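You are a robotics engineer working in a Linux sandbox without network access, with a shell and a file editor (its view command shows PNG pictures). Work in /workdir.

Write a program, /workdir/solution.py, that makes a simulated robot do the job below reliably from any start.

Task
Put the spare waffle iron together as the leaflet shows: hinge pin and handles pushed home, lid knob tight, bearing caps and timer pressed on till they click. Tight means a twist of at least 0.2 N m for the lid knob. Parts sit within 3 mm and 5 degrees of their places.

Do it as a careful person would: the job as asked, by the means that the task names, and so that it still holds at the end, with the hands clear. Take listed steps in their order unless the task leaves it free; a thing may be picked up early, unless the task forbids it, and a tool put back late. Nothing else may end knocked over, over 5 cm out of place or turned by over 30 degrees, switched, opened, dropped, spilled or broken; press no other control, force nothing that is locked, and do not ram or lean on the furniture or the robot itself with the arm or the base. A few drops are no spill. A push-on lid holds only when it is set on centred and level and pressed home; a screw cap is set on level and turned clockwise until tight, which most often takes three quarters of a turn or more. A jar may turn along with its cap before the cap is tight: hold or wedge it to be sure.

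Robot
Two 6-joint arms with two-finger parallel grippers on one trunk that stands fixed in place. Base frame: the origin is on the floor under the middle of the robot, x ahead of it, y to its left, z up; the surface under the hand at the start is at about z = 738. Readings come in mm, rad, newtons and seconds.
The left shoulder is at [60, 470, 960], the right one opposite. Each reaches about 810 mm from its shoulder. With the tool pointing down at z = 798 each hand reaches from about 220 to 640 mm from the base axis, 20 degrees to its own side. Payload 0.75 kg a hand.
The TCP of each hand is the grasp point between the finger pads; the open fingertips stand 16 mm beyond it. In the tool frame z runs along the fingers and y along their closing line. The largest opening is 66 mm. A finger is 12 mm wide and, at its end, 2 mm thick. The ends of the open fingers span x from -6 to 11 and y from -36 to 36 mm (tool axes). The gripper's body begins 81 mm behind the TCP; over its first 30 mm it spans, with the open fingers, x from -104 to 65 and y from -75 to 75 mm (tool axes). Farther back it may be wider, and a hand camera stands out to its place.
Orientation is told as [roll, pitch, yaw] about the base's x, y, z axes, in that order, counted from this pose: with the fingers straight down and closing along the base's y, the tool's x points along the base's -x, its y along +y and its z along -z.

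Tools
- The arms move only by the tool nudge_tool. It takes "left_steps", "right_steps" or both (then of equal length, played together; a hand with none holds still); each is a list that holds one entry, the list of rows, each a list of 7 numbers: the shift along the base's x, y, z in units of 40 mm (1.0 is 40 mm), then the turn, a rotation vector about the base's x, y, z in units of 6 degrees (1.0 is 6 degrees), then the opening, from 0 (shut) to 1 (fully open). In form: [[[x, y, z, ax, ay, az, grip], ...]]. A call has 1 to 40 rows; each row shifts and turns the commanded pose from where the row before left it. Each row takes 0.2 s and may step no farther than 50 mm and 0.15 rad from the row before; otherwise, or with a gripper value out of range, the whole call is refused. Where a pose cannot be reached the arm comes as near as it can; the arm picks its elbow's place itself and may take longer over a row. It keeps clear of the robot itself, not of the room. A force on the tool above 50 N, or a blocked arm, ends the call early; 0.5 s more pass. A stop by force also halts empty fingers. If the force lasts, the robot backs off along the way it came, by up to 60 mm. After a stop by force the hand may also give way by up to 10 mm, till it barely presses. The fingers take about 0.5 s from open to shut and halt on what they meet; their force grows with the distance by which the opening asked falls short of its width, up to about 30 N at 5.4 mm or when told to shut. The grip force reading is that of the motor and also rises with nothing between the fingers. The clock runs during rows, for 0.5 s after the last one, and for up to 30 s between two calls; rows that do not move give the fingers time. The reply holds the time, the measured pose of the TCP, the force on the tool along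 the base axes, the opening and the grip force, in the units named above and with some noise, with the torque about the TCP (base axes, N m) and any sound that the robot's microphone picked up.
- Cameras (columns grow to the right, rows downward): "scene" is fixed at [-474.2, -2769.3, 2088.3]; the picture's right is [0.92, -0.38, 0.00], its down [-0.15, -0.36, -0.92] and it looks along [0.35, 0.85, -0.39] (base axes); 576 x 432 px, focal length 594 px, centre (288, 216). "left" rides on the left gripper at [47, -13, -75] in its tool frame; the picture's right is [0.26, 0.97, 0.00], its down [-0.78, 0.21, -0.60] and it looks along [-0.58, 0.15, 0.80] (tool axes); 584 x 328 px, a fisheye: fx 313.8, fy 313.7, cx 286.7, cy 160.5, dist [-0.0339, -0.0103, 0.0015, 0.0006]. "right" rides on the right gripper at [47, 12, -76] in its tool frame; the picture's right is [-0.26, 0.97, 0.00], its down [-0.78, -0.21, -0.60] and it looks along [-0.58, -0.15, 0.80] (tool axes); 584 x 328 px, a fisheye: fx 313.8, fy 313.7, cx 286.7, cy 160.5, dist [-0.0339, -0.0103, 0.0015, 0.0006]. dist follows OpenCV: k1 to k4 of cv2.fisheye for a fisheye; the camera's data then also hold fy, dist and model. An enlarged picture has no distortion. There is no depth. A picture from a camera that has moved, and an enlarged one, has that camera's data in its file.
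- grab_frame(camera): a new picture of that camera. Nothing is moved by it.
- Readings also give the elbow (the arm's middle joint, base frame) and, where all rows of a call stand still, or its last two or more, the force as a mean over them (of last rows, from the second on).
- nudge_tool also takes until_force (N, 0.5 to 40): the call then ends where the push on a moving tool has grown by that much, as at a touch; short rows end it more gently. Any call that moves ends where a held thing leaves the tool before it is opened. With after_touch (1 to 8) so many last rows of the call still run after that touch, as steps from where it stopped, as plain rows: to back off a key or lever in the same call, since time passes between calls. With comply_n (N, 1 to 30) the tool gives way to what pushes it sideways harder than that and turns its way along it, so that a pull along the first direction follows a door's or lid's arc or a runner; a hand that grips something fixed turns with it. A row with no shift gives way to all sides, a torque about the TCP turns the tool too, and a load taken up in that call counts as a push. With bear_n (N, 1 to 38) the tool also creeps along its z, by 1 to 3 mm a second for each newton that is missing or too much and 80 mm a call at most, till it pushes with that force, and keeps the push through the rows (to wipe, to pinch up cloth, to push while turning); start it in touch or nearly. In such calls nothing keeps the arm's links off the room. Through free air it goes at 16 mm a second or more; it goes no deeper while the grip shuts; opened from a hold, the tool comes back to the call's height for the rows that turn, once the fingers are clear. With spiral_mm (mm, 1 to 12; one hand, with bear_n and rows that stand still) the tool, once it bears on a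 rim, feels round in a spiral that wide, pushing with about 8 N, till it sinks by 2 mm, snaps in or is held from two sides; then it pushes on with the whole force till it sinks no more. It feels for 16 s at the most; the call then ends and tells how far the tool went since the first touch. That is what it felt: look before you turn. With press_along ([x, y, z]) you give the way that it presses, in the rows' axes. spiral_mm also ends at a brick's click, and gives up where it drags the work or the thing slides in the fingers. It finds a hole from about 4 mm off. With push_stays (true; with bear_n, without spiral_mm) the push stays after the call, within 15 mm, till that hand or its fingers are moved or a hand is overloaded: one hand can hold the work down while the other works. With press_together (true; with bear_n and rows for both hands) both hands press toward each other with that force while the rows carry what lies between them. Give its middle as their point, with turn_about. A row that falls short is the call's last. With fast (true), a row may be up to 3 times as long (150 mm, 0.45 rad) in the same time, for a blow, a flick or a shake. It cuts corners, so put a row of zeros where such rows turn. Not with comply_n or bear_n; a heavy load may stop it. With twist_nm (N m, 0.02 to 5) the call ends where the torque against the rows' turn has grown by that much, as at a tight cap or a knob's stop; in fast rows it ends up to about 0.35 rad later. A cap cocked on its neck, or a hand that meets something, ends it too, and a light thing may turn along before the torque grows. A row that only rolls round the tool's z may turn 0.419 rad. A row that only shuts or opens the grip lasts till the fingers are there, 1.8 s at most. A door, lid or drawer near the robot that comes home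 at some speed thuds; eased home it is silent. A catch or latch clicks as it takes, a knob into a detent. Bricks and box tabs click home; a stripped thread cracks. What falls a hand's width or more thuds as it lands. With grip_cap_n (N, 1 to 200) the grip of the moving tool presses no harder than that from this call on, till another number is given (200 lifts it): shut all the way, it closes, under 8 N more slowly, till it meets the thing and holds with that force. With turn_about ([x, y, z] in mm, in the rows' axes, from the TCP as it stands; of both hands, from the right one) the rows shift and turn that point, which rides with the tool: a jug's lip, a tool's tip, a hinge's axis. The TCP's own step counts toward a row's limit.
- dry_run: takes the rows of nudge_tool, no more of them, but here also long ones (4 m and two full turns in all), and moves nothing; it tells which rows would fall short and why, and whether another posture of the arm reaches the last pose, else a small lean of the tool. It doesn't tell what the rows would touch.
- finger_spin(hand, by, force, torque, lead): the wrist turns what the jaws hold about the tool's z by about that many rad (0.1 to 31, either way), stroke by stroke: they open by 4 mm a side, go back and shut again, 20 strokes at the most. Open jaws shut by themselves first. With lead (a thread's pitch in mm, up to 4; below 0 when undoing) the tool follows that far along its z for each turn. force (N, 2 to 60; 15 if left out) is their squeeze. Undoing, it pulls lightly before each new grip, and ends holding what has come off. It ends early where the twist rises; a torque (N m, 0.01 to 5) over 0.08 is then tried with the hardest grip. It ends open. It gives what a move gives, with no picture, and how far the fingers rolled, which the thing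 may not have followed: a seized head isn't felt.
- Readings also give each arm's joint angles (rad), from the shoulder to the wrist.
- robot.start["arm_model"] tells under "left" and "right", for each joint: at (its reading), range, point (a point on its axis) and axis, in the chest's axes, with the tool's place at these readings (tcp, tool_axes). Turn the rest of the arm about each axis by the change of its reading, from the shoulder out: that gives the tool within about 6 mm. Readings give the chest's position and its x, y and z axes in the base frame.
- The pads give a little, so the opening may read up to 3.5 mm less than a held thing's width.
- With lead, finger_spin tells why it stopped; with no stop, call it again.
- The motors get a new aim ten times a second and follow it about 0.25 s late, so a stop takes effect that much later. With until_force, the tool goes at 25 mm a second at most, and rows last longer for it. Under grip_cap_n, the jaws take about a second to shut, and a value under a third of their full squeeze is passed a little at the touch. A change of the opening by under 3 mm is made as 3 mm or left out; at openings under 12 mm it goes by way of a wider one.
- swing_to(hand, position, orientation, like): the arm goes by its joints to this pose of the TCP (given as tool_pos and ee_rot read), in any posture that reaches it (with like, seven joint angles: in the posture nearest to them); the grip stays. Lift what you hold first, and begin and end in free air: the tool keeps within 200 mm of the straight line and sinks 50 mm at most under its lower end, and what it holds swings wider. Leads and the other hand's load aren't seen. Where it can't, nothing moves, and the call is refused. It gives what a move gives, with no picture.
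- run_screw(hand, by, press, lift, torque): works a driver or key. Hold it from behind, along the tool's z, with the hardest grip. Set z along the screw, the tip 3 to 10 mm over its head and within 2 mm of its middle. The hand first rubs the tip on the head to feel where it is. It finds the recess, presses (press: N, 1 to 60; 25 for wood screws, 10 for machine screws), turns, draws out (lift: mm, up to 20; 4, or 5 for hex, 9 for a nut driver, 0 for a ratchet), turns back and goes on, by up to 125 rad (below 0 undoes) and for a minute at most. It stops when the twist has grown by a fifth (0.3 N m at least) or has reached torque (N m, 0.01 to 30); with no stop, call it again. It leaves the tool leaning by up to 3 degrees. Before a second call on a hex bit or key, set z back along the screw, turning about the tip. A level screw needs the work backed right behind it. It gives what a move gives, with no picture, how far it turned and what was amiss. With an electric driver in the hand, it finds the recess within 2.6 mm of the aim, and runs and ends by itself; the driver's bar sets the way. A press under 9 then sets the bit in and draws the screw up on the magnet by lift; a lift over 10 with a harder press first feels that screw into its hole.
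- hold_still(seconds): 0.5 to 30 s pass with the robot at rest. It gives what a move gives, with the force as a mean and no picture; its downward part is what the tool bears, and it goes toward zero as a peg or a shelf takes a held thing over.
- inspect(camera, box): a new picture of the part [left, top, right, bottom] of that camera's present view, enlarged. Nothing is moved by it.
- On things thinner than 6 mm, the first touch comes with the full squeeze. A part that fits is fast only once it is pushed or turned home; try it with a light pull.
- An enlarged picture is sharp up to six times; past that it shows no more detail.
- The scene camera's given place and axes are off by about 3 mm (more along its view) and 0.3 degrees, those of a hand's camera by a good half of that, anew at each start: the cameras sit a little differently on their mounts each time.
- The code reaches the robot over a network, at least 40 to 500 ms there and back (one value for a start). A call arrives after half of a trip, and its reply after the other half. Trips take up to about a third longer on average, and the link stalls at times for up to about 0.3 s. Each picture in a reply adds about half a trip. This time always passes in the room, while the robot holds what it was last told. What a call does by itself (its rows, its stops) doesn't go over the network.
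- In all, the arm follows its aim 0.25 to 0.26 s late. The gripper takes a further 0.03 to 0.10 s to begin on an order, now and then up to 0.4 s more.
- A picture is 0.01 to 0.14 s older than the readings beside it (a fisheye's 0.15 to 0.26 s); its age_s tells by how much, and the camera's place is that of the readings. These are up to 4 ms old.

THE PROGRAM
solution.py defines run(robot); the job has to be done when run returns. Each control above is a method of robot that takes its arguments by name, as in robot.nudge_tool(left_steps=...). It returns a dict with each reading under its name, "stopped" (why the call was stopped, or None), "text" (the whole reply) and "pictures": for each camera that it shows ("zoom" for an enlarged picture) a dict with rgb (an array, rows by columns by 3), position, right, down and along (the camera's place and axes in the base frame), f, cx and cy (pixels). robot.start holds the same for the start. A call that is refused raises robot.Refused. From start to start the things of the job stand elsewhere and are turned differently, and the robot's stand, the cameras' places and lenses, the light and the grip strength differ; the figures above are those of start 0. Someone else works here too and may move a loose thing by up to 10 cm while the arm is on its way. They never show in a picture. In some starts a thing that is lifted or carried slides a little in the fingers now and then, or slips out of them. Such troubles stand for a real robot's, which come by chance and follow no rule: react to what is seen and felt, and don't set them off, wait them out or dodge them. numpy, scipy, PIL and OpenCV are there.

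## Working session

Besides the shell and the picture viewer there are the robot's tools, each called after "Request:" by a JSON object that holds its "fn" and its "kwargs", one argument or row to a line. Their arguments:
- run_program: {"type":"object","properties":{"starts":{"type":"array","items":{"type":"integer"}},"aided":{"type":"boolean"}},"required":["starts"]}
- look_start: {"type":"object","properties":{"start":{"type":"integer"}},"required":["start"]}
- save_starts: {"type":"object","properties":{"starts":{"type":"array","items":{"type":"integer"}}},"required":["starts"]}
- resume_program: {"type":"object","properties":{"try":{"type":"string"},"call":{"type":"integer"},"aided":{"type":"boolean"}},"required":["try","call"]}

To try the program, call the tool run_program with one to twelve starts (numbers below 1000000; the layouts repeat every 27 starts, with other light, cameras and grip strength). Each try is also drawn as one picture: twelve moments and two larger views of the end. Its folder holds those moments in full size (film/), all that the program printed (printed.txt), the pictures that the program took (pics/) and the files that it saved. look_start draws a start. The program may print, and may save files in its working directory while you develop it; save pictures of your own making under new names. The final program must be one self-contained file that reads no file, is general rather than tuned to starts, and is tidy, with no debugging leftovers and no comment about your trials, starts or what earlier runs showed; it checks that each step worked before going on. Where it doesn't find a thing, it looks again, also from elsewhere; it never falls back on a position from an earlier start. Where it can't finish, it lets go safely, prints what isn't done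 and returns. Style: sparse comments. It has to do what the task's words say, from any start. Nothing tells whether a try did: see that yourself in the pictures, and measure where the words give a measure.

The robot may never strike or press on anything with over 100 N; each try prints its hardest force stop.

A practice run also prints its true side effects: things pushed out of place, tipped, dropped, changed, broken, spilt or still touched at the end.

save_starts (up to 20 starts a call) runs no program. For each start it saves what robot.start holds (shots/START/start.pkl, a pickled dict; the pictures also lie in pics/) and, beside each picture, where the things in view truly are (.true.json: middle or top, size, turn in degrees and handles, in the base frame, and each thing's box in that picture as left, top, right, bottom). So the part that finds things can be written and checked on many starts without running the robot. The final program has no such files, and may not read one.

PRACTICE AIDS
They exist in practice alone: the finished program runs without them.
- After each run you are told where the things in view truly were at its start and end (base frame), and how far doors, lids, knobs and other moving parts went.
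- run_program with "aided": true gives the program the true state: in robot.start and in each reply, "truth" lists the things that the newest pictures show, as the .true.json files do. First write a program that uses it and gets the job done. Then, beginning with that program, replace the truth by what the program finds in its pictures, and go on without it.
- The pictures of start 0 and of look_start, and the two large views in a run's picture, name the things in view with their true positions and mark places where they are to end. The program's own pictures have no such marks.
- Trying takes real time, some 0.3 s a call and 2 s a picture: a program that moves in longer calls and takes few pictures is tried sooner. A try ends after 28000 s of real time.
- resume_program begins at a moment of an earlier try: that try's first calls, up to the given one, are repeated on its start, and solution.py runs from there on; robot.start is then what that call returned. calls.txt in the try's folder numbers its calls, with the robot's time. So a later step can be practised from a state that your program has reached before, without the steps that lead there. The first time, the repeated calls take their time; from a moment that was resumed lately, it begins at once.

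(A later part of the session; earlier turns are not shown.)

```bash
cd /workdir && cat src/l_fit.py
```

```text
# ---------------------------------------------------------------- bringing a part to its seat

class Seat:
    """Where a part belongs on its base; it goes in along way for depth mm, of which the hand leaves short."""

    def __init__(self, kind, base, local, depth, way=-EZ, mouth=(0, 0, 0), short=0.0):
        self.kind, self.base, self.local, self.depth, self.short = kind, base, local, depth, short
        self.local_way, self.mouth, self.part = way, vec(*mouth), None

    def way(self):
        return self.base.pose()[:3, :3] @ self.local_way

    def across(self, angle):
        return rot(angle * self.way()) @ self.base.pose()[:3, :3] @ np.roll(self.local_way, 1)

    def pose(self, out=0.0):
        return shifted(self.base.pose() @ self.local, -out * self.way())

    def spot(self):
        return apply(self.pose(self.depth), self.mouth)

    def tool(self, out=0.0):
        """The pose of the tool that holds the part so far out."""
        return self.pose(out) @ inv(self.part.local)

    def out(self):
        return (self.pose() - self.part.pose())[:3, 3] @ self.way()

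    def aside(self, point=(0, 0, 0)):
        off = apply(self.part.pose(), point) - apply(self.pose(), point)
        return off - (off @ self.way()) * self.way()

    def turned(self):
        D = inv(self.pose()) @ self.part.pose()
        yaw = wrap(yaw_of(D), 2 * np.pi / self.kind.turns) if self.kind.turns else 0
        return np.hypot(np.arccos(min(1.0, D[2, 2])), yaw) / DEG

    def holds(self, out, aside=4.0, turned=9.0):
        return self.out() < out and np.linalg.norm(self.aside()) < aside and self.turned() < turned


class Fitter(Workplace):
    def plan(self, seat, arms, grips):
        places = [(0, T) for T in alike(seat.kind, seat.pose(seat.short))]
        return self.choose(arms, seat.part, grips, places, -(seat.depth - seat.short + 30) * seat.way())

    def relay(self, seat, arms, grips):
        """Lays a part down where a hand can take it straight to its seat."""
        part = seat.part
        yaw, was = yaw_of(inv(self.axes) @ seat.pose()), (part.parent, part.local)
        rests = [flat(0, 0, 0, yaw + a * DEG) for a in ((0, -25, 25, -50, 50) if part.kind.turns else (0,))]
        giver = min(SIDE, key=lambda hand: outreach(hand, part.pose()))
        rate = lambda T: (abs(outreach(arms[0].hand, T) - 450) / 100 + max(0, outreach(giver, T) - 640) / 20
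                          + np.linalg.norm((T - part.pose())[:2, 3]) / 400)
        places = sorted(((rate(T) - min(spare, 20) / 40, T) for spare, T in self.spots(part, rests, 25)),
                        key=lambda p: p[0])
        good = []
        for cost, T in places[:600:15]:
            part.parent, part.local = self.table, T
            plan = self.plan(seat, arms, grips)
            part.parent, part.local = was
            if plan is not None:
                good += [(cost + plan[0], B) for B in alike(part.kind, T)[::1 if part.kind.turns else 4]]
        self.shift_to(part, self.arms, good)

    def fetch(self, seat, arms, grips=None):
        grips = grips or every_grip(seat.kind)
        plan = self.plan(seat, arms, grips)
        if plan is None or plan[0] > 2.5:
            self.relay(seat, arms, grips)
            plan = self.plan(seat, arms, grips)
        if plan is None:
            raise Trouble(f"no way to bring the {seat.kind.name} to its seat")
        _, arm, grip, place = plan
        seat.local = inv(seat.base.pose()) @ shifted(place, seat.short * seat.way())
        self.take(arm, seat.part, grip)
        return arm

    def watch(self, eye, spot):
        """Brings a free hand to where its camera shows a spot."""
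        arm = self.other(eye)
        if eye.watched is not None and np.linalg.norm(eye.watched - spot) < 30:
            return True
        around_spot = spot + 14 * np.vstack([np.eye(3), -np.eye(3)])
        screens = [(hand_shape(arm.width), inv(arm.pose()))] + [
            (p.shape, inv(p.pose())) for p in self.parts if p is not arm.held]
        for distances in ((230, 290), (360, 440), (540,)):
            rated = []
            for far in distances:
                for k, T in enumerate(self.viewpoints(eye, spot, far, (32, 22, 45))[:40:2]):
                    at = (T @ eye.eye.local)[:3, 3]
                    hidden = np.any([s.hides(apply(B, around_spot + 12 * unit(at - spot)), apply(B, at))
                                     for s, B in screens], axis=0)
                    rated.append((hidden.mean() + 0.02 * k + far / 600, T))
            if self.go_to_any(eye, [T for _, T in sorted(rated, key=lambda r: r[0])]):
                eye.watched = spot
                return True
        return False

    def study(self, arm, seat, sway=0.5):
        """Measures the held part against the work, with both cameras."""
        part = arm.held
        self.doubt_hold(arm, sway * arm.hold.sway)
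        seen = work_seen = False
        for view in self.pictures((arm, self.other(arm)), (seat.spot() + part.centre()) / 2, part.kind.field):
            seen |= bool(self.measure(view, part) if seen else self.measure_held(view, arm))
            work_seen |= self.measure_work(view)
        if not (seen and work_seen):
            raise Trouble(f"the {part.kind.name} is not seen against its seat")

    def look_over(self, arm, part):
        poses = self.viewpoints(arm, part.centre(), 190 + part.shape.size, (55, 40, 70))
        return self.go_to_any(arm, poses[self.belief.dice.randint(8):] + poses)

    def review(self, seat):
        """Measures a part that has been let go against the rest of the work, if need be from other places."""
        part, seen = seat.part, False
        arms = sorted(self.arms, key=lambda a: gap(a.pose(), part.pose())[0])
        self.unsettle()
        for eyes in (arms, arms[:1], arms[1:]):
            if eyes is arms or self.look_over(eyes[0], part):
                for view in self.pictures(eyes, part.centre(), part.kind.field):
                    self.measure_work(view, part)
                    seen |= bool(self.measure(view, part) if seen else self.search(
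                        view, [part], lambda k: part.loosen(spread(1, 1, 1, 0.8, 0.8, 0.8) * k * k)))
            if seen:
                return self.report(seat)
        raise self.lose(part)

    def find_work(self):
        for arm in self.arms[::-1] * 2:
            self.unsettle(2)
            if self.look_over(arm, self.frame) and self.measure_work(self.picture(arm), leeways=(3, 8, 20, 40)):
                return
            self.rest(arm)
        raise Trouble("the frame is not seen")

    def line_up(self, arm, seat):
        at = lambda out: seat.tool(seat.depth + out)
        self.make_way(arm, at(28))
        self.watch(self.other(arm), seat.spot())
        self.study(arm, seat, 1.0)
        if gap(arm.pose(), at(28))[0] > 18:
            self.make_way(arm, at(28))
        self.glide(arm, at(9), 5)
        self.settle(arm, lambda: at(7), 1.0, 3)
        self.study(arm, seat)
        self.glide(arm, at(4), 3)
        arm.touching = seat.base

    def enter(self, arm, seat):
        """Finds the mouth of the seat, if need be in hops around where it is seen."""
        for k in range(14):
            at = lambda out: shifted(seat.tool(seat.depth + out), 0.75 * np.sqrt(k) * seat.across(2.4 * k))
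            if k:
                self.relax(arm)
                self.glide(arm, at(4), 2)
                if k % 4 == 1:
                    self.unsettle()
                    self.study(arm, seat, 1.5)
                self.settle(arm, lambda: at(3), 0.6, 2)
            if self.advance(arm, lambda: at(-6), seat.way(), 2.0, near=1.5, step=3.0) < 2.5:
                return True
        return False

    def wiggle(self, arm, seat):
        """Frees a part that has jammed on its way in."""
        T, pivot = seat.tool(seat.out() - 2), seat.spot() + seat.way() * (seat.depth - seat.out()) / 2
        sides = [seat.across(a) * min(1, a / 2, 2 * np.pi - a / 2) for a in np.arange(1, 25) * np.pi / 6]
        self.play(arm, [pose(pivot, rot(2 * DEG * d)) @ shifted(T, 1.5 * d - pivot) for d in sides], 2 * seat.way())

    def slide_in(self, arm, seat, most_jams=3):
        """Pushes on gently, in stages, as the frame slides on the table under a few newtons."""
        jams, push = 0, 5.0 if seat.local_way[2] else 2.8
        while True:
            aim = seat.short if seat.out() < seat.short + 28 else seat.out() - 20
            self.advance(arm, lambda: seat.tool(aim), seat.way(), push, 0 if aim else 2.0, step=3.5)
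            self.unsettle()
            self.study(arm, seat, 1.5)
            self.report(seat)
            if seat.out() < seat.short + (2.0 if seat.local_way[2] else 1.0):
                return True
            if seat.out() > aim + 3 * (aim > seat.short):
                jams += 1
                if jams > most_jams:
                    return False
                self.wiggle(arm, seat)

    def true_up(self, arm, seat, within, point=(0, 0, 0)):
        """Shifts a part that rests loosely on its seat to the middle of it."""
        arm.borne /= 3
        for _ in range(3):
            self.relax(arm)
            self.study(arm, seat, 1.0)
            self.report(seat)
            off = seat.aside(point)
            if np.linalg.norm(off) < within:
                break
            goal = shifted(arm.pose(), -off)
            self.advance(arm, lambda: goal, -unit(off), 3.0, near=0.4, step=1.5)
            self.unsettle(0.5)

    def back_out(self, arm, seat):
        self.relax(arm)
        arm.borne = seat.kind.weight
        self.glide(arm, shifted(arm.pose(), (seat.out() - seat.depth - 15) * seat.way()), 3)
        arm.touching = None
        self.unsettle(3)

    def release(self, arm, seat):
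        out = 0 if seat.local_way[2] else seat.out()
        local = shifted(seat.local, -out * seat.local_way)
        seat.part.fitted = True
        self.let_go(arm, seat.base, local, spread(*1.5 + 2 * np.abs(seat.local_way), 2, 2, 2))
        self.review(seat)

    def install(self, seat, arms, go_in, grips=None):
        """Fetches the part, brings it in by go_in(arm) and lets go of it."""
        if seat.part.fitted:
            return self.review(seat)
        arm = self.fetch(seat, arms, grips)
        try:
            for _ in range(3):
                self.line_up(arm, seat)
                if go_in(arm):
                    return self.release(arm, seat)
                self.back_out(arm, seat)
            raise Trouble(f"the {seat.kind.name} does not go in")
        except Trouble:
            if arm.held and arm.touching:
                if not arm.has_hold():
                    return self.release(arm, seat)
                self.back_out(arm, seat)
            raise

    def report(self, seat):
        pass

    def press(self, seat, presses, force):
        """Presses a part down with the fingertips till it clicks."""
        arm, grip = self.handiest(self.arms, seat.part, presses)
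        clicks = self.clicks
        self.reach_for(arm, seat.part, grip)
        if self.clicks == clicks:
            self.advance(arm, lambda: seat.pose() @ grip.T, -EZ, force, force)
        self.relax(arm)
        self.draw_back(arm, grip.opening)
        seat.part.put(seat.base, seat.local, spread(0.6, 0.6, 1.0, 2, 2, 1))

    def poke(self, arm, seat, face):
        """Pushes a part to its stop with the tips of the shut fingers."""
        _, grip = self.handiest([arm], seat.part, pokes_at(face - 5 * seat.local_way, seat.local_way))
        self.reach_for(arm, seat.part, grip)
        self.advance(arm, lambda: seat.pose(-7) @ grip.T, seat.way(), 2.8, step=3.0)
        self.relax(arm)
        self.glide(arm, shifted(arm.pose(), -8 * seat.way()), 4)
        self.draw_back(arm, 0)
        seat.part.put(seat.base, seat.local, spread(*0.8 + 3 * np.abs(seat.local_way), 2, 2, 2))
        self.review(seat)
```

```bash
cd /workdir && cat src/i_survey.py src/d_parts.py
```

```text
# ---------------------------------------------------------------- looking over the table

LARGE = (FRAME, EARED, BOSSED, LID, HOUSING, PAN)
SMALL = (BLOCK, HANDLE, PIN, TIMER, CAP, KNOB)
PAIRS = (BLOCK, HANDLE, CAP)
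LOOKS = {"right": ((400, -560), (690, -620), (640, -360), (590, -150), (380, -260), (380, -80)),
         "left": ((400, 260), (680, 380), (630, 140), (560, -80), (380, -20))}
STENCILS = {}


def mouth_shape():
    s = Shape(1.0)
    s.prism(rectangle(pm(8), pm(6.1, 10))[::-1], (-35.6, 20), "x", caps=(CREASE, None), sides=False)
    return s.done()


MOUTH = mouth_shape()


def telltale(kind, X):
    """The edges that tell a part from one that is much like it, or from itself turned round."""
    x, y, z = X.T
    return {EARED: abs(y) > 88, HOUSING: (z > 28) | (x > 182), PAN: z > 17, LID: abs(x) > 97}.get(kind, z > 16)


def by_pieces(fit, kind):
    """For each third of a part and for its telltale: the share that is in view, and how much of that fits."""
    eye = inv(fit.C)[:3, 3]
    X, seen, _ = fit.shape.facing(eye)
    seen[seen] = ~fit.shape.hides(X[seen], eye)
    along = X[:, np.ptp(X[:, :2], axis=0).argmax()]
    third = np.digitize(along, np.percentile(along[seen], (33, 67)))
    pieces = np.array([third == 0, third == 1, third == 2, telltale(kind, X)])
    t = fit.trace(9999)
    if len(t.uv) < 12:
        return np.zeros((2, 4))
    t.search(4)
    trust = t.pull(fit.C, max(1.0, 0.25 * fit.view.cam.f[0] / np.linalg.norm(eye)))[1]
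    shown = pieces[:, t.index].sum(1)
    return shown / (pieces[:, seen].sum(1) + 1e-9), pieces[:, t.index] @ trust / (shown + 1e-9)


class Trial:
    """A kind of part tried at a place in a view."""

    def __init__(self, kind, local, fit, bar):
        self.kind, self.local, self.fit, self.rank, self.good = kind, local, fit, 0.0, False
        if fit.shown > (60 if kind in LARGE else 10) and fit.strain < 30:
            shares, fits = by_pieces(fit, kind)
            worth = fit.worth() - max(0.0, 0.5 - tint(fit.view, kind, fit.C))
            self.rank = worth + 0.4 * (fits[3] - 0.5) * (shares[3] > 0.2) - 0.12 * (kind in (PAN, BOSSED))
            self.good = worth > bar and fits.min() > 0.35 and shares.min() > (0.4 if kind in LARGE else 0.7)


class Finder(Rig):
    def __init__(self, robot):
        super().__init__(robot)
        self.probe = Part(self.belief, KNOB, self.table, np.eye(4), np.zeros((6, 6)))
        self.turn, self.leads = 0, []

    def of_kind(self, kind):
        return [p for p in self.parts if p.kind is kind]

    def missing(self):
        return [k for k in LARGE + SMALL if len(self.of_kind(k)) < 1 + (k in PAIRS)]

    def unexplained(self, view, claimed=()):
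        """The pixels that show no known thing."""
        back, other = inv(view.arm.eye.pose()), self.other(view.arm)
        covered = np.zeros(view.free.shape, np.uint8)
        clouds = [(apply(p.pose(), p.kind.coarse), 7) for p in self.parts] + [(P, 7) for P in claimed] + [
            (self.leaflet, 11), (apply(other.pose(), hand_points(66)), 15), (other.limbs(), 45)]
        for P, radius in clouds:
            P = apply(back, P)
            P = P[P[:, 2] > 20]
            sizes = radius * view.cam.f[0] / np.linalg.norm(P, axis=1)
            for uv, size in zip(view.cam.pixels(P).round().astype(int).tolist(), sizes.round().astype(int).tolist()):
                cv2.circle(covered, uv, size, 1, -1)
        return covered == 0

    def candidates(self, view, kind, free):
        if kind not in STENCILS:
            STENCILS[kind] = Stencil(kind, UPRIGHT)
        eye = inv(self.table.pose()) @ view.arm.eye.pose()
        low, high = np.maximum(eye[:2, 3] - 430, (260 if kind in LARGE else 200, -860)), np.minimum(eye[:2, 3] + 430, (880, 620))
        sweep = Sweep(view, inv(eye), STENCILS[kind], low, high, free)
        return [(score, poses) for score, poses in sweep.places(kind.turns, 2 if kind in LARGE else 3)
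                if np.linalg.norm((poses[0] - eye)[:3, 3]) < 600]

    def trial(self, view, kind, local, leeway):
        probe = self.probe
        probe.kind, probe.shape = kind, kind.shape
        probe.put(self.table, local, lying(local, 60, 30))
        wide = self.expect(view, probe)
        sight, up = unit(kind.shape.middle - inv(wide.C0)[:3, 3]), local[2, :3]
        pinned = np.zeros((6, 6))
        pinned[:3, :3] = (np.eye(3) - np.outer(sight, sight)) / leeway ** 2
        pinned[3:, 3:] = np.outer(up, up) * (kind.shape.size / leeway) ** 2
        S = np.linalg.inv(np.linalg.inv(wide.S) + pinned)
        wide.C = Fit(view, kind.shape, wide.C0, (S + S.T) / 2, wide.others).best(self.belief.dice).C
        return Trial(kind, local, wide.refine(), 0.58 - 0.04 * self.turn)

    def adopt(self, trial):
        kind, local, fit, view = trial.kind, trial.local, trial.fit, trial.fit.view
        part = next((p for p in self.lost if p.kind is kind), None)
        if part is None:
            part = Part(self.belief, kind, self.table, local, lying(local, 60, 30))
        else:
            self.lost.remove(part)
            part.put(self.table, local, lying(local, 60, 30))
        self.belief.take(view.arm.eye, part, fit)
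        part.trust, part.sense = 1, 0.0
        self.parts.append(part)
        self.record(view, part, fit, True)
        self.check_ends(view, part)
        if kind is FRAME and len(self.leaflet) == 1:
            self.leaflet = apply(part.pose(), crust(corners(pm(260), (135, 345), (0, 275)), 12.0))

    def crowded(self, kind, local):
        P = apply(self.table.pose() @ local, kind.coarse)
        return any((nearest(cKDTree(apply(p.pose(), p.kind.coarse)[:, :2]), P[:, :2], 6) < 6).mean() > 0.2
                   for p in self.parts if p.parent is self.table)

    def find_large(self, view):
        """The best fit goes first; one that is too little in view is not taken, but keeps others off its place."""
        free, claimed = self.unexplained(view), []
        hints = [(kind, view.arm.eye.pose(), self.table.pose() @ T) for kind in self.missing() if kind in LARGE
                 for score, poses in self.candidates(view, kind, free) if score > 0.2 for T in poses]
        while hints:
            trials = [self.trial(view, kind, self.sighted_anew(view, eye, T), 5.0) for kind, eye, T in hints]
            self.noted(view, trials)
            best = max(trials, key=lambda t: t.rank)
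            if best.good:
                self.adopt(best)
            elif best.rank > 0.55:
                claimed.append(apply(view.arm.eye.pose() @ best.fit.C, best.kind.coarse))
                self.follow_up(best)
            hints = [h for h, t in zip(hints, trials) if t.rank > 0.35 and t.kind in self.missing()
                     and t is not best and (gap(t.local, best.local)[0] > 100 or best.rank < 0.55 and not best.good)]
        return claimed

    def sighted_anew(self, view, eye, T):
        """The place on the table that a view shows where it showed T, when its camera was thought to be at eye."""
        now = inv(self.table.pose()) @ view.arm.eye.pose()
        T = now @ inv(eye) @ T
        return flat(*(now + (T - now) * now[2, 3] / (now - T)[2, 3])[:2, 3], 0, yaw_of(T))

    def find_small(self, view, claimed):
        """Each place that may show a small part is enlarged, and all kinds that come into question are tried on it."""
        free, arm = self.unexplained(view, claimed), view.arm
        hints = [(score, kind, T) for kind in self.missing() if kind in SMALL
                 for score, poses in self.candidates(view, kind, free) if score > 0.45 for T in poses]
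        for _, _, at in sorted(hints, key=lambda h: -h[0]):
            here = [h for h in hints if gap(h[2], at)[0] < 25]
            hints = [h for h in hints if gap(h[2], at)[0] >= 25]
            here = [(kind, T) for _, kind, T in here if kind in self.missing() and not self.crowded(kind, T)]
            if here:
                close = self.picture(arm, apply(self.table.pose() @ at, (0, 0, 15)), 130)
                trials = [self.trial(close, kind, T, 3.0) for kind, T in here]
                self.noted(close, trials)
                best = max(trials, key=lambda t: t.rank)
                if best.good:
                    self.adopt(best)
                else:
                    self.follow_up(best)

    def follow_up(self, trial):
        if trial.rank > 0.68 - 0.06 * self.turn:
            self.leads.append((trial.kind, trial.fit.view.arm.eye.pose() @ trial.fit.C))

    def noted(self, view, trials):
        pass

    def check_ends(self, view, part):
        """A handle is open at one end only; True if it turns out to lie the other way round."""
        if part.kind is not HANDLE:
            return False
        fit, flip = self.expect(view, part), flat(0, 0, 0, np.pi)
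        for k, C in ((1, fit.C), (-1, fit.C @ flip)):
            sight = inv(C)[:3, 3] - (-37, 0, 10)
            pixels = -unit(sight)[0] * 12 * view.cam.f[0] / np.linalg.norm(sight)
            t = Trace(view, MOUTH, C, fit.others)
            if pixels > 9 and len(t.uv) > 35:
                t.search(4)
                shown = t.pull(C, 1.0 + pixels / 30)[1].mean()
                part.sense += k * (shown - 0.52) * min(pixels / 15, 2.0)
                self.noted_end(view, part, k, pixels, shown)
        if part.sense < 0:
            part.sense = -part.sense
            part.put(part.parent, part.local @ flip, spread(1.5, 1.5, 0.5, 0.5, 0.5, 1.5))
            return True
        return False

    def noted_end(self, *a):
        pass

    def measure_all(self, view, but=None, within=420):
        """Checks the parts near the camera; one that is missed in plain view too often counts as lost."""
        eye = view.arm.eye.pose()[:3, 3]
        near = [p for p in self.parts if p is not but and np.linalg.norm(p.centre() - eye) < within]
        for part in sorted(near, key=lambda p: (p.trust < 2, -p.shape.size)):
            seen = self.measure(view, part, 0.41 if part.trust > 1 else 0.51 - 0.03 * self.turn)
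            part.trust = min(3, part.trust + (seen is True) - (seen is False and self.in_plain_view(view, part)))
            if part.trust <= 0 and part.parent is self.table and not part.fitted:
                self.lose(part)

    def scan(self, arm):
        view = self.picture(arm)
        self.measure_all(view, within=640)
        self.find_small(view, self.find_large(view))

    def find_mouth(self, arm, part):
        """Looks at a handle from one of its ends."""
        sideways = lambda T: -abs(unit((T @ arm.eye.local)[:3, 3] - part.centre()) @ part.pose()[:3, 0])
        poses = [T for far in (230, 300, 380) for T in self.viewpoints(arm, part.centre(), far, (45, 35, 55))]
        if self.go_to_any(arm, sorted(poses, key=lambda T: sideways(T) + 0.1 * self.belief.dice.rand())):
            self.measure_all(self.picture(arm))
            close = self.picture(arm, part.centre(), 110)
            if part in self.parts and self.measure(close, part) and self.check_ends(close, part):
                self.measure(close, part)

    def in_plain_view(self, view, part):
        fit = self.expect(view, part)
        return by_pieces(fit, part.kind)[0].mean() > 0.7 and np.linalg.norm(fit.C[:3, 3]) < 540

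    def look_at(self, arm, at, distance):
        at = at + self.belief.dice.randn(3) * (20, 20, 0) * self.turn
        steepness = np.roll((70, 60, 50, 40), -self.turn)
        if self.go_to_any(arm, self.viewpoints(arm, at, distance, steepness, (290, 120))):
            self.scan(arm)

    def survey(self):
        """Looks over the table till each part has been seen twice, in each round from other places."""
        for self.turn in range(4):
            for arm in self.arms[::-1]:
                mine = lambda T: outreach(arm.hand, T) < outreach(self.other(arm).hand, T)
                self.leads += [(p.kind, p.pose()) for p in self.lost if mine(p.pose()) and not self.turn]
                looks = list(LOOKS[arm.hand])
                for _ in range(16):
                    self.leads = [(k, T) for k, T in self.leads if k in self.missing()]
                    lead = next((k for k, (_, T) in enumerate(self.leads) if mine(T)), None)
                    if lead is not None and (self.lost or not looks):
                        kind, T = self.leads.pop(lead)
                        self.look_at(arm, apply(T, kind.shape.middle), 300 + kind.shape.size)
                        self.leads = [(k, B) for k, B in self.leads if gap(T, B)[0] > 60]
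                    elif looks and self.missing():
                        self.look_at(arm, apply(self.table.pose(), (*looks.pop(0), 0)), 450 - 35 * self.turn)
                for part in list(self.parts):
                    if part in self.parts and part.trust < 2 and mine(part.pose()):
                        self.look_at(arm, part.centre(), 260 + part.shape.size)
                for part in self.of_kind(HANDLE):
                    if part.sense < 0.25 and mine(part.pose()) and not part.fitted:
                        self.find_mouth(arm, part)
                self.rest(arm)
        self.turn = 0
        if self.missing():
            raise Trouble("not found: " + ", ".join(kind.name for kind in self.missing()))


# ---------------------------------------------------------------- the parts, in mm from the middle of their foot

BOTH = (-1, 1)


def frame_shape(s):
    s.box(pm(170), pm(105), (2, 17.6), r=3)
    s.prism(rectangle(pm(105.5), pm(95.5)), (17.6, 20.5), caps=(INNER, CREASE), sides=False)
    s.prism(rectangle(pm(101.5), pm(91.5))[::-1], (17.6, 20.5), caps=(INNER, CREASE), sides=False)
    s.solid(cuboid(pm(105.5), pm(95.5), (17.6, 20.5)), cuboid(pm(101.5), pm(91.5), (0, 50)))
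    for x in (-150, 150):
        s.box(pm(14.8, x), pm(27.7), (17.6, 104), r=0.8, caps=(INNER, CREASE), solid=False)
        s.solid(cuboid(pm(14.8, x), pm(27.7), (17.6, 104)), cuboid(pm(8.2, x), pm(12.2), (90, 120)), r=1)
        s.prism(rectangle(pm(7, x), pm(11))[::-1], (90, 102.8), caps=(None, CREASE), sides=False)
        s.prism(rectangle(pm(8.2, x), pm(12.2))[::-1], (90, 104), caps=(None, CREASE), sides=False)
    s.patch(pm(22, 140), pm(20, -71.7), 18.1)
    s.ring(4, 19, (1, 0), (0, 1), centre=(-140, -72))


def pan_shape(s):
    for k in BOTH:
        for a, b, out in (((k * 100, -80), (k * 100, 80), k * EX), ((-90, k * 90), (90, k * 90), k * EY)):
            c, d = a - 2 * out[:2], b - 2 * out[:2]
            s.line((*a, 16.3), (*b, 16.3), out, EZ)
            s.line((*c, 16.3), (*d, 16.3), -out, EZ)
            s.line((*a, 0), (*b, 0), out, -EZ, r=3)
            s.line((*c, 2), (*d, 2), -out, EZ, INNER)
        s.box(pm(22), pm(1.5, k * 88.5), (17, 32))
    s.solid(cuboid(pm(100), pm(90), (0, 16.3)), cuboid(pm(98), pm(88), (2, 50)), r=2)


def block_shape(s):
    half = [(19, 12), (19, 38.5), (17.5, 40), (12.9, 40), (11.4, 38.5), (11.4, 28)]
    s.prism(half + [(-y, z) for y, z in half[::-1]], pm(12), "x")
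    s.box(pm(6.5), pm(10.5), (0, 12), caps=(CREASE, None))
    s.solid(cuboid(pm(12), pm(19), (12, 28)))
    for k in BOTH:
        s.solid(hull([(x, k * y, z) for x in pm(12) for y, z in half]))


def knuckle(s, y, z, keep):
    s.rod(9, y, (z, -116), "y")
    for end, k in zip(y, BOTH):
        s.ring(9, end, (1, 0), (0, k), centre=(z, -116), axis="y", keep=keep)
        s.ring(4.6, end, (-1, 0), (0, k), centre=(z, -116), axis="y")


def housing_shape(s):
    for radius, k in ((95, 1), (89.5, -1)):
        s.ring(radius, 26, (k, 0), (0, 1), keep=lambda P: np.abs(P[:, 0]) > 0.19)
    s.ring(95, 0.8, (1, 0), (0, -1), r=3)
    s.ring(88, 4, (-1, 0), (0, 1), INNER)
    s.rod(95, (3, 26), solid=False)
    s.solid(drum(95, (0, 26)), drum(89.5, (4, 99)), r=2)
    s.box((-168, -94), pm(11), (14.3, 26), skip=(1,))
    s.box((94, 180), pm(11), (14.3, 26), skip=(3,))
    s.box((180, 250), pm(7), (15, 25), skip=(3,))
    for k in BOTH:
        for j in BOTH:
            s.line((j * 15.7, k * 88.5, 26), (j * 15.7, k * 93.5, 26), (-j, 0, 0), EZ)
        knuckle(s, pm(5.8, k * 21.8), 40, lambda P: P[:, 2] > -0.6)
        s.box((-121.5, -93), pm(5.5, k * 21.5), (15.5, 25), skip=(1,))


def cap_shape(s):
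    s.box(pm(15.4), pm(24.4), (28, 36.2), r=1.5)
    for k in BOTH:
        s.box(pm(15.5), pm(5.55, k * 18.95), (0, 28), caps=(CREASE, None), solid=False, skip=(1 - k,))
        s.solid(cuboid(pm(15.5), pm(5.55, k * 18.95), (0, 28)), cuboid(pm(12.5), pm(19.5), (-5, 50)))
        for j in BOTH:
            s.line((j * 15.5, k * 13.4, 1), (j * 15.5, k * 13.4, 28), (j, 0, 0), (0, -k, 0))
            s.line((j * 12.5, k * 13.4, 1), (j * 12.5, k * 13.4, 28), (-j, 0, 0), (0, -k, 0))


def handle_shape(s):
    s.prism(rectangle(pm(12), (0, 20)), (-36.8, 29.5), "x")
    s.solid(cuboid((-36.8, 29.5), pm(12), (0, 20)), cuboid((-50, 20), pm(8), pm(6.1, 10)))
    s.box((29.5, 37), pm(12), (0, 20), r=2, skip=(3,))
    s.prism(rectangle(pm(8), pm(6.1, 10))[::-1], (-35.4, 20), "x", caps=(CREASE, None), sides=False)


def eared_shape(s):
    s.ring(87, 25, (1, 0), (0, 1), keep=lambda P: np.abs(P[:, 0]) > 0.16)
    s.ring(81.1, 25, (-1, 0), (0, 1))
    s.ring(87, 0, (1, 0), (0, -1), r=1)
    s.rod(87, (2, 25), solid=False)
    s.solid(drum(87, (0, 25)), drum(81.1, (10, 99)), r=1)
    for k in BOTH:
        s.box(pm(14), pm(14, k * 101), (13.2, 25), skip=(1 - k,))
    for i in range(-3, 4):
        for j in range(-3, 4):
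            if i * i + j * j <= 9:
                s.box(pm(6.15, i * 23), pm(6.15, j * 23), (10, 18), caps=(None, CREASE), sides=False)


def bossed_shape(s):
    s.ring(86.8, 15.2, (1, 0), (0, 1), r=1)
    s.ring(87, 6, (1, 0), (0, -1), r=1)
    s.rod(87, (7, 14), solid=False)
    s.solid(drum(87, (6, 15.2)), r=1.5)
    for radius, foot, top in ((11, 15.4, 37.3), (3.5, 37.4, 57.6)):
        s.rod(radius, (foot, top))
        s.ring(radius, top, (1, 0), (0, 1), r=0.6)
        s.ring(radius, foot, (1, 0), (0, 1), INNER)


def lid_shape(s):
    s.ring(94.4, 0, (1, 0), (0, -1))
    s.rod(95, (0.6, 24.7))
    s.ring(95, 24.7, (1, 0), (1, 1))
    s.ring(84, 34.4, (1, 1), (0.1, 1))
    s.solid(drum(84, (0, 34.4)))
    s.ring(4.5, 35, (-1, 0), (0, 1))
    s.box((40.5, 75), pm(11.7), (35, 46), caps=(None, CREASE))
    s.box((96, 250), pm(7.1), (17, 27), skip=(3,))
    knuckle(s, pm(15), 10, lambda P: P[:, 0] < 0.5)
    s.box((-110.4, -94), pm(15), (8, 19.5), skip=(1,))


def pin_shape(s):
    s.box(pm(10), (-45, -15), (0, 20), r=2)
    s.rod(4, (-15, 44.5), (10, 0), "y")
    s.ring(4, 44.5, (1, 0), (0, 1), centre=(10, 0), axis="y", r=0.5)


def knob_shape(s):
    s.rod(15, (6.2, 18.6))
    s.ring(15, 18.6, (1, 0), (1, 1))
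    s.ring(13.3, 21, (1, 1), (0, 1))
    s.ring(15, 6.2, (1, 0), (1, -1))
    s.solid(drum(13.3, (6, 21)))


def timer_shape(s):
    s.box(pm(24), pm(18), (10, 19.5), r=2)
    s.box(pm(24), pm(18), (0, 10), caps=(CREASE, None))
    s.patch(pm(19), (-1.4, 14.4), 19.7)
    s.ring(4.5, 20.5, (1, 0), (0, 1), centre=(0, -9.4))


class Kind:
    """turns: how many ways round it looks the same (0: any); centre: of its weight; weight: about, in N."""

    def __init__(self, name, draw, step, turns, centre, weight):
        self.name, self.turns, self.centre, self.weight = name, turns, vec(*centre), weight
        self.shape = Shape(step)
        draw(self.shape)
        self.shape.done()
        self.skin = self.shape.skin(3.0)
        self.coarse = thinned(self.skin, 9.0)
        self.field = 2.2 * self.shape.size + 80


FRAME = Kind("frame", frame_shape, 2.5, 1, (0, 0, 20), 12)
PAN = Kind("drip pan", pan_shape, 3, 2, (0, 0, 4), 2.3)
BLOCK = Kind("bearing block", block_shape, 1.5, 2, (0, 0, 21), 0.2)
HOUSING = Kind("housing", housing_shape, 2.5, 1, (8, 0, 12), 5.5)
CAP = Kind("bearing cap", cap_shape, 1.5, 2, (0, 0, 22), 0.2)
HANDLE = Kind("handle", handle_shape, 1.5, 1, (2, 0, 10), 0.2)
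EARED = Kind("eared grid", eared_shape, 3, 2, (0, 0, 10), 2.8)
BOSSED = Kind("bossed grid", bossed_shape, 2.5, 0, (0, 0, 10), 2.5)
LID = Kind("lid", lid_shape, 2.5, 1, (12, 0, 22), 5.5)
PIN = Kind("hinge pin", pin_shape, 1.5, 1, (0, -18, 10), 0.3)
KNOB = Kind("lid knob", knob_shape, 1.5, 0, (0, 0, 12), 0.1)
TIMER = Kind("timer", timer_shape, 1.5, 1, (0, 0, 12), 0.2)
```

```bash
cd /workdir && cat src/dev_log.py && cat res.py kin2.sh lg.sh exp14.py exp15.py && ls runs | tail -20
```

```text
import pickle, time, copy
np.set_printoptions(suppress=True, precision=2, linewidth=200)
OUT = open("out.txt", "w")
def say(*a):
    print(*a, file=OUT, flush=True)
NAMES = {'waffle iron frame': (FRAME, 0), 'drip pan': (PAN, 0), 'bearing block': (BLOCK, 0), 'iron housing': (HOUSING, -41), 'eared waffle grid': (EARED, 0),
         'bossed waffle grid': (BOSSED, 0), 'iron lid': (LID, -62.5), 'hinge pin': (PIN, 0), 'iron handle': (HANDLE, 0), 'bearing cap': (CAP, 0), 'lid knob': (KNOB, 0), 'clip-on timer': (TIMER, 0)}
def true_parts(reply):
    return [(NAMES[t['name']][0], flat(*t['centre'][:2], t['foot_top_z'][0], t['yaw'] * DEG) @ flat(NAMES[t['name']][1], 0, 0), t) for t in reply.get('truth', []) if t['name'] in NAMES]
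def show(T):
    return '(%.1f %.1f %.1f | %.1f %.1f %.1f)' % (*T[:3, 3], *Rotation.from_matrix(T[:3, :3]).as_euler('xyz', degrees=True))
class Spy:
    def __init__(self, robot):
        self.robot, self.start, self.Refused, self.n, self.truth, self.pic = robot, robot.start, robot.Refused, 0, true_parts(robot.start), None
    def __getattr__(self, name):
        def call(**kw):
            r = getattr(self.robot, name)(**kw); self.n += 1
            if r.get('truth'):
                new = true_parts(r)
                for k in {k for k, _, _ in new}:
                    mine, old = [t for t in new if t[0] is k], [t for t in self.truth if t[0] is k]
                    for t in mine:
                        if old: old.pop(int(np.argmin([gap(o[1], t[1])[0] for o in old])))
                    self.truth = [t for t in self.truth if t[0] is not k] + mine + old
            if r.get('pictures'): self.pic = list(r['pictures'].values())[0]
            extra = {k: v for k, v in r.items() if not k.startswith(("left_", "right_", "chest", "stopped in")) and k not in ("text", "pictures", "truth", "time", "head pan, tilt") and v is not None and 'times;' not in k and 'joints allow' not in k and k not in ('taken', 'stops so far')}
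            if extra: say('   !! call', self.n, name, str(extra)[:420])
            return r
        return call
class Logged:
    views = None
    def picture(self, arm, *a, **k):
        view = super().picture(arm, *a, **k)
        self.flush(); self.cur = (self.robot.n, view, [])
        if self.views is not None:
            self.views.append(dict(n=self.robot.n, hand=arm.hand, pic=self.robot.pic, reply={k: v for k, v in self.reply.items() if k not in ('pictures', 'truth')}, eye=arm.eye.pose(), truth=[(k.name, T) for k, T, t in self.robot.truth]))
        return view
    def flush(self):
        if getattr(self, 'cur', None):
            n, view, marks = self.cur
            im = (255 * (view.rgb / 255.) ** 0.75).astype(np.uint8); im[~view.free] = im[~view.free] // 2 + np.uint8([0, 0, 60])
            for uv, good in marks:
                for u in uv: cv2.circle(im, tuple(np.round(u * 8).astype(int)), 4, (0, 255, 0) if good else (255, 0, 255), -1, cv2.LINE_AA, 3)
            cv2.putText(im, '%d %s' % (n, view.arm.hand), (3, 14), 0, 0.5, (255, 255, 0))
            cv2.imwrite('v%04d.jpg' % n, im[..., ::-1], [cv2.IMWRITE_JPEG_QUALITY, 90]); self.cur = None
    def record(self, view, part, fit, good):
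        if getattr(self, 'cur', None) and self.cur[1] is view: self.cur[2].append((fit.trace().uv, good))
        name = part.kind.name if hasattr(part, 'kind') else 'fingers'
        err = ''
        ts = [T for k, T, t in self.robot.truth if hasattr(part, 'kind') and k is part.kind]
        if ts:
            P = part.pose(); T = min(ts, key=lambda T: np.linalg.norm(T[:3, 3] - P[:3, 3]))
            err = 'err %s %.1f' % (P[:3, 3] - T[:3, 3], wrap(yaw_of(P) - yaw_of(T), 2 * np.pi / part.kind.turns if part.kind.turns else 1e-9) / DEG)
        say('    v%d %s %-13s %s m%.2f n%3d s%4.1f d%s %s' % (self.robot.n, view.arm.hand[0], name, 'ok ' if good else 'BAD', fit.match, fit.shown, fit.strain, show(inv(fit.C0) @ fit.C), err))
    def noted(self, view, trials):
        for t in sorted(trials, key=lambda t: -t.rank)[:4]:
            fit, kind = t.fit, t.kind
            if t.rank > 0.3:
                P = view.arm.eye.pose() @ fit.C
                k, B, _ = min(self.robot.truth, key=lambda t: np.linalg.norm(t[1][:2, 3] - P[:2, 3]), default=(kind, P, 0))
                say('      try v%d %-13s r%.2f %s m%.2f n%3d s%4.1f tint %.2f sh%s f%s at %s  true %s %.0f mm %.0f deg' % (self.robot.n, kind.name, t.rank, 'GOOD' if t.good else 'no  ', fit.match, fit.shown, fit.strain, tint(view, kind, fit.C), *by_pieces(fit, kind), P[:2, 3].round(), k.name, np.linalg.norm(B[:2, 3] - P[:2, 3]), wrap(yaw_of(P) - yaw_of(B), 2 * np.pi / (kind.turns or 99)) / DEG))
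    def noted_end(self, view, part, k, pixels, shown):
        say('      end v%d k%d px %.0f shown %.2f sense %.2f' % (self.robot.n, k, pixels, shown, part.sense))
    def advanced(self, arm, goal, way, force):
        say('      adv c%d %s F%.1f left %.1f off %s w%.1f f%s dq%s' % (self.robot.n, arm.hand[0], force, (goal()[:3, 3] - arm.pose()[:3, 3]) @ way, show(pose(arm.pose()[:3, 3] - goal()[:3, 3], arm.pose()[:3, :3] @ goal()[:3, :3].T)), arm.width, arm.force.round(), ((arm.aim + arm.sag(arm.q) - arm.q) / DEG).round(1)))
    def take(self, arm, part, grip):
        T = part.pose() @ grip.T
        say('== take', part.kind.name, arm.hand, 'c%d r %.0f tilt %.0f slant %.0f' % (self.robot.n, np.linalg.norm((T[:3, 3] - shoulder(arm.hand))[:2]), np.arccos(-T[2, 2] * .99999) / DEG, grip.slant / DEG))
        super().take(arm, part, grip)
        say('   held w%.1f' % arm.width, show(inv(pose(PAD)) @ part.local @ grip.shut @ pose(PAD)))
    moves = None
    def send(self, plans, **how):
        r = super().send(plans, **how)
        if self.moves is not None:
            for arm in plans:
                self.moves.append(dict(n=self.robot.n, hand=arm.hand, q=arm.q.copy(), aim=arm.aim.copy(), side=arm.side.copy(), load=arm.load(arm.q), free=arm.touching is None and r, bias=arm.bias.copy(), force=arm.force, moment=np.array(self.reply[arm.hand + '_moment']), sag=arm.sag(arm.q), pushing=arm.pushing))
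        return r

def save_state(w, name):
    robot, w.robot, cur, w.cur, views, w.views = w.robot, None, getattr(w, 'cur', None), None, w.views, None
    kinds = {id(k): n for n, k in globals().items() if isinstance(k, Kind)}; shapes = {id(k.shape): n for n, k in globals().items() if isinstance(k, Kind)}
    class P(pickle.Pickler):
        def persistent_id(self, o):
            if id(o) in kinds: return ('k', kinds[id(o)])
            if id(o) in shapes: return ('s', shapes[id(o)])
            if isinstance(o, type) and globals().get(o.__name__) is o: return ('c', o.__name__)
    with open('state_%s_%d.pkl' % (name, robot.n), 'wb') as f: P(f).dump({k: v for k, v in w.__dict__.items() if k not in ('moves', 'reply')})
    say('## saved', name, robot.n)
    w.robot, w.cur, w.views = robot, cur, views
def load_state(cls, robot, blob, n):
    import io, base64, zlib
    class U(pickle.Unpickler):
        def persistent_load(self, p):
            return globals()[p[1]].shape if p[0] == 's' else globals()[p[1]]
    w = cls.__new__(cls); w.__dict__.update(U(io.BytesIO(zlib.decompress(base64.b64decode(blob)))).load()); w.robot = Spy(robot); w.robot.n = n
    return w
def truth_init(w):
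    zt = w.robot.truth[0][1][2, 3]
    for k, T, t in w.robot.truth:
        w.parts.append(Part(w.belief, k, w.table, shifted(T, (0, 0, -zt)), spread(3, 3, 0.15, 0.05, 0.05, 1)))
    w.leaflet = apply(w.of_kind(FRAME)[0].pose(), crust(corners(pm(260), (135, 345), (0, 275)), 12.0))
    for arm in w.arms: w.rest(arm)
    for arm in w.arms: w.calibrate_mount(arm)
    for arm, spots in ((w.right, ((600, -170), (380, -150), (690, -640), (390, -560))), (w.left, ((600, -100), (380, -80), (400, 230), (680, 380)))):
        for spot in spots:
            w.go_to_any(arm, w.viewpoints(arm, vec(*spot, 740), 450, (70, 60, 50), (290, 150)))
            w.measure_all(w.picture(arm), within=620)
        w.rest(arm)
def finish(w):
    w.flush(); pickle.dump(w.moves, open('moves.pkl', 'wb'))
    if w.views is not None: pickle.dump(w.views, open('views.pkl', 'wb'))
def _report(self, seat):
    tr = ''; part = seat.part
    ts = [t for k, T, t in self.robot.truth if k is part.kind]
    if ts:
        t = min(ts, key=lambda t: np.linalg.norm(np.array(t['centre']) - part.centre()))
        tr = 'truth %s z%s yaw %s' % (t['centre'], t['foot_top_z'], t['yaw'])
    say('   REPORT c%d' % self.robot.n, part.kind.name, 'vs seat', show(inv(seat.pose()) @ part.pose()), tr)
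Logged.report = _report
def _troubled(self, t):
    import traceback
    say('TROUBLE c%d' % self.robot.n, repr(t), '|', ' '.join(f.name for f in traceback.extract_tb(t.__traceback__)[1:]))
Logged.troubled = _troubled
class Full(Logged, Job):
    def look_at(self, arm, at, d):
        say('=== look', arm.hand, at.round(), 'turn', self.turn, 'c%d cpu %.0f' % (self.robot.n, time.process_time()), [k.name for k in self.missing()])
        super().look_at(arm, at, d)
    def lose(self, part):
        say('LOST c%d' % self.robot.n, part.kind.name); return super().lose(part)
    def steps(self):
        st = super().steps()
        if not hasattr(self, 'seats'): self.seats = [s for _, s in st]
        return [(f, s) for (f, _), s in zip(st, self.seats)]
    def attempt(self, action, most):
        say('#### attempt done=%d' % self.done, (ORDER + (FRAME,))[self.done].name if self.frame.fitted else 'table', 'c%d t%.0f cpu%.0f' % (self.robot.n, self.reply['time'], time.process_time()))
        save_state(self, 's%d' % self.done if self.frame.fitted else 'table')
        return super().attempt(action, most)
    def go_on(self):
        if not self.frame.fitted: self.attempt(self.prepare, 8)
        steps = self.steps(); self.assemble(steps[self.done:]); self.check_over(steps)
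def judge(w):
    """the true state against the seats"""
    w.robot.grab_frame(camera='scene')
    F = [T for k, T, t in w.robot.truth if k is FRAME][0]; ideal = {}
    for s in getattr(w, 'seats', []):
        B = (F if s.base is w.frame else ideal[s.base.kind]) @ s.local; ideal[s.kind] = B
        _, T, t = min([t for t in w.robot.truth if t[0] is s.kind], key=lambda t: gap(t[1], B)[0])
        D = inv(B) @ T
        say('JUDGE %-14s %s yaw %.1f height %.1f' % (s.kind.name, apply(D, s.kind.shape.middle) - s.kind.shape.middle, wrap(yaw_of(D), 2 * np.pi / (s.kind.turns or 9999)) / DEG, t['foot_top_z'][1] - t['foot_top_z'][0]))
def full_run(w, action):
    import traceback
    try:
        action(); say('FINISHED')
    except Exception:
        traceback.print_exc(file=OUT); say('FAILED')
    try:
        w.stand_back(); judge(w)
    except Exception:
        traceback.print_exc(file=OUT)
    finish(w)
def run_steps(w, first, last):
    w.frame.fitted = True
    if not hasattr(w, 'seats'): w.seats = [s for _, s in w.steps()]
    for k, (step, _) in enumerate(w.steps()):
        if first <= k <= last:
            say('#### step', k, step.__name__, 'c%d t%.0f cpu%.0f' % (w.robot.n, w.reply['time'], time.process_time()))
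            w.do_step(step, w.seats[k]); save_state(w, 's%d' % (k + 1))
def patch(w):
    for k, v in dict(clicks=0, pops=0, lost=[], turn=0, leads=[]).items(): w.__dict__.setdefault(k, v)
    for p in w.parts:
        for k, v in dict(trust=3, sense=1, rested=p.local).items(): p.__dict__.setdefault(k, v)
    if not hasattr(w, 'probe'): w.probe = Part(w.belief, KNOB, w.table, np.eye(4), np.zeros((6, 6)))
    for arm in w.arms:
        arm.eased = arm.watched = None; arm.slipped = False
        if not hasattr(arm, 'borne'): arm.borne, arm.borne_at = 0.0, np.zeros(3)
"""res.py RUN STATE 'code' -> builds solution.py that resumes there"""
import sys,glob,base64,zlib,subprocess,re
f=glob.glob(f'runs/{sys.argv[1]}/state_{sys.argv[2]}_*.pkl')[0]; n=int(f[:-4].split('_')[-1])
code=sys.argv[3]
if code.endswith('.py'): code=open(code).read()
blob=base64.b64encode(zlib.compress(open(f,'rb').read())).decode()
body='\n'.join('        '+l for l in code.split('\n'))
open('tmp/exp.py','w').write(f'''
class Dev(Full): pass
BLOB = "{blob}"
def run(robot):
    import traceback
    w = load_state(Dev, robot, BLOB, {n}); w.views = []; w.moves = []; w.reply = robot.start
    patch(w)
    try:
{body}
    except Exception:
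        traceback.print_exc(file=OUT)
    finish(w)
''')
subprocess.run('./mk.sh src/dev_log.py tmp/exp.py',shell=True); print('resume',sys.argv[1],'call',n)
#!/bin/bash
# kin2.sh "list A" "list B"
cd /workdir
OMP_NUM_THREADS=1 OPENBLAS_NUM_THREADS=1 TAG=a python kin.py "$1" a > tmp/kin_a.txt 2>&1 &
OMP_NUM_THREADS=1 OPENBLAS_NUM_THREADS=1 TAG=b python kin.py "$2" a > tmp/kin_b.txt 2>&1; wait
cat tmp/kin_a.txt tmp/kin_b.txt
python - <<'PY'
import re
for tag in 'ab':
    for b in open(f'/workdir/runs/tmp/{tag}/out.txt').read().split('START ')[1:]:
        if 'TROUBLE' in b: print(b.split()[0], ' '.join(re.findall(r', in (\w+)',b)), '|', b[:b.index('TROUBLE')].strip().split('\n')[-1][:80])
PY
#!/bin/bash
# lg.sh RUN [regex of kinds to show views for]
awk -v pat="${2:-XXX}" '/^    v[0-9]/ { if ($0 ~ pat || $0 ~ /BAD/) print; next } {print}' runs/$1/out.txt | cut -c1-${3:-175}

def run(robot):
    w = Full(Spy(robot)); w.moves = []
    full_run(w, w.work)

def run(robot):
    import traceback
    w = Full(Spy(robot)); w.moves = []
    truth_init(w); w.plan_table(); w.lanes = []
    def test(name, arm, part, grips):
        say('=====', name)
        _, grip = w.handiest([arm], part, grips)
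        w.take(arm, part, grip)
        w.glide(arm, shifted(arm.pose(), 20 * EZ), 6)
        for k in (0, 4, 10, 16):
            T = arm.pose()
            w.play(arm, [shifted(T, (k * (j % 2), k * (j // 2 % 2), k * (j % 2))) for j in range(13)])
            w.doubt_hold(arm, 2); w.measure_held(w.picture(arm), arm)
            say('   now %d w%.1f' % (k, arm.width), show(inv(pose(PAD)) @ part.local @ grip.shut @ pose(PAD)))
        w.set_down(arm, part.rested)
    eared = w.of_kind(EARED)[0]
    for args in (('lid y', w.right, w.lid, grips_at((48, 0, 43), EY, 22.6, lean=30)),
                 ('bossed', w.left, w.of_kind(BOSSED)[0], every_grip(BOSSED)),
                 ('pan', w.right, w.of_kind(PAN)[0], every_grip(PAN)),
                 ('ear side', w.left, eared, [g for k in BOTH for g in grips_at((0, 105 * k, 14), EX, 28, lean=20)])):
        try: test(*args)
        except Trouble as t:
            say('TROUBLE', t)
            try: w.free_hands()
            except Trouble: pass
    finish(w)
036_start9
037_start0
037_start1
037_start10
037_start12
037_start14
037_start17
037_start2
037_start22
037_start4
037_start6
037_start7
037_start9
038_start0
039_start0
040_start0
040_start17
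040_start2
040_start4
tmp
```

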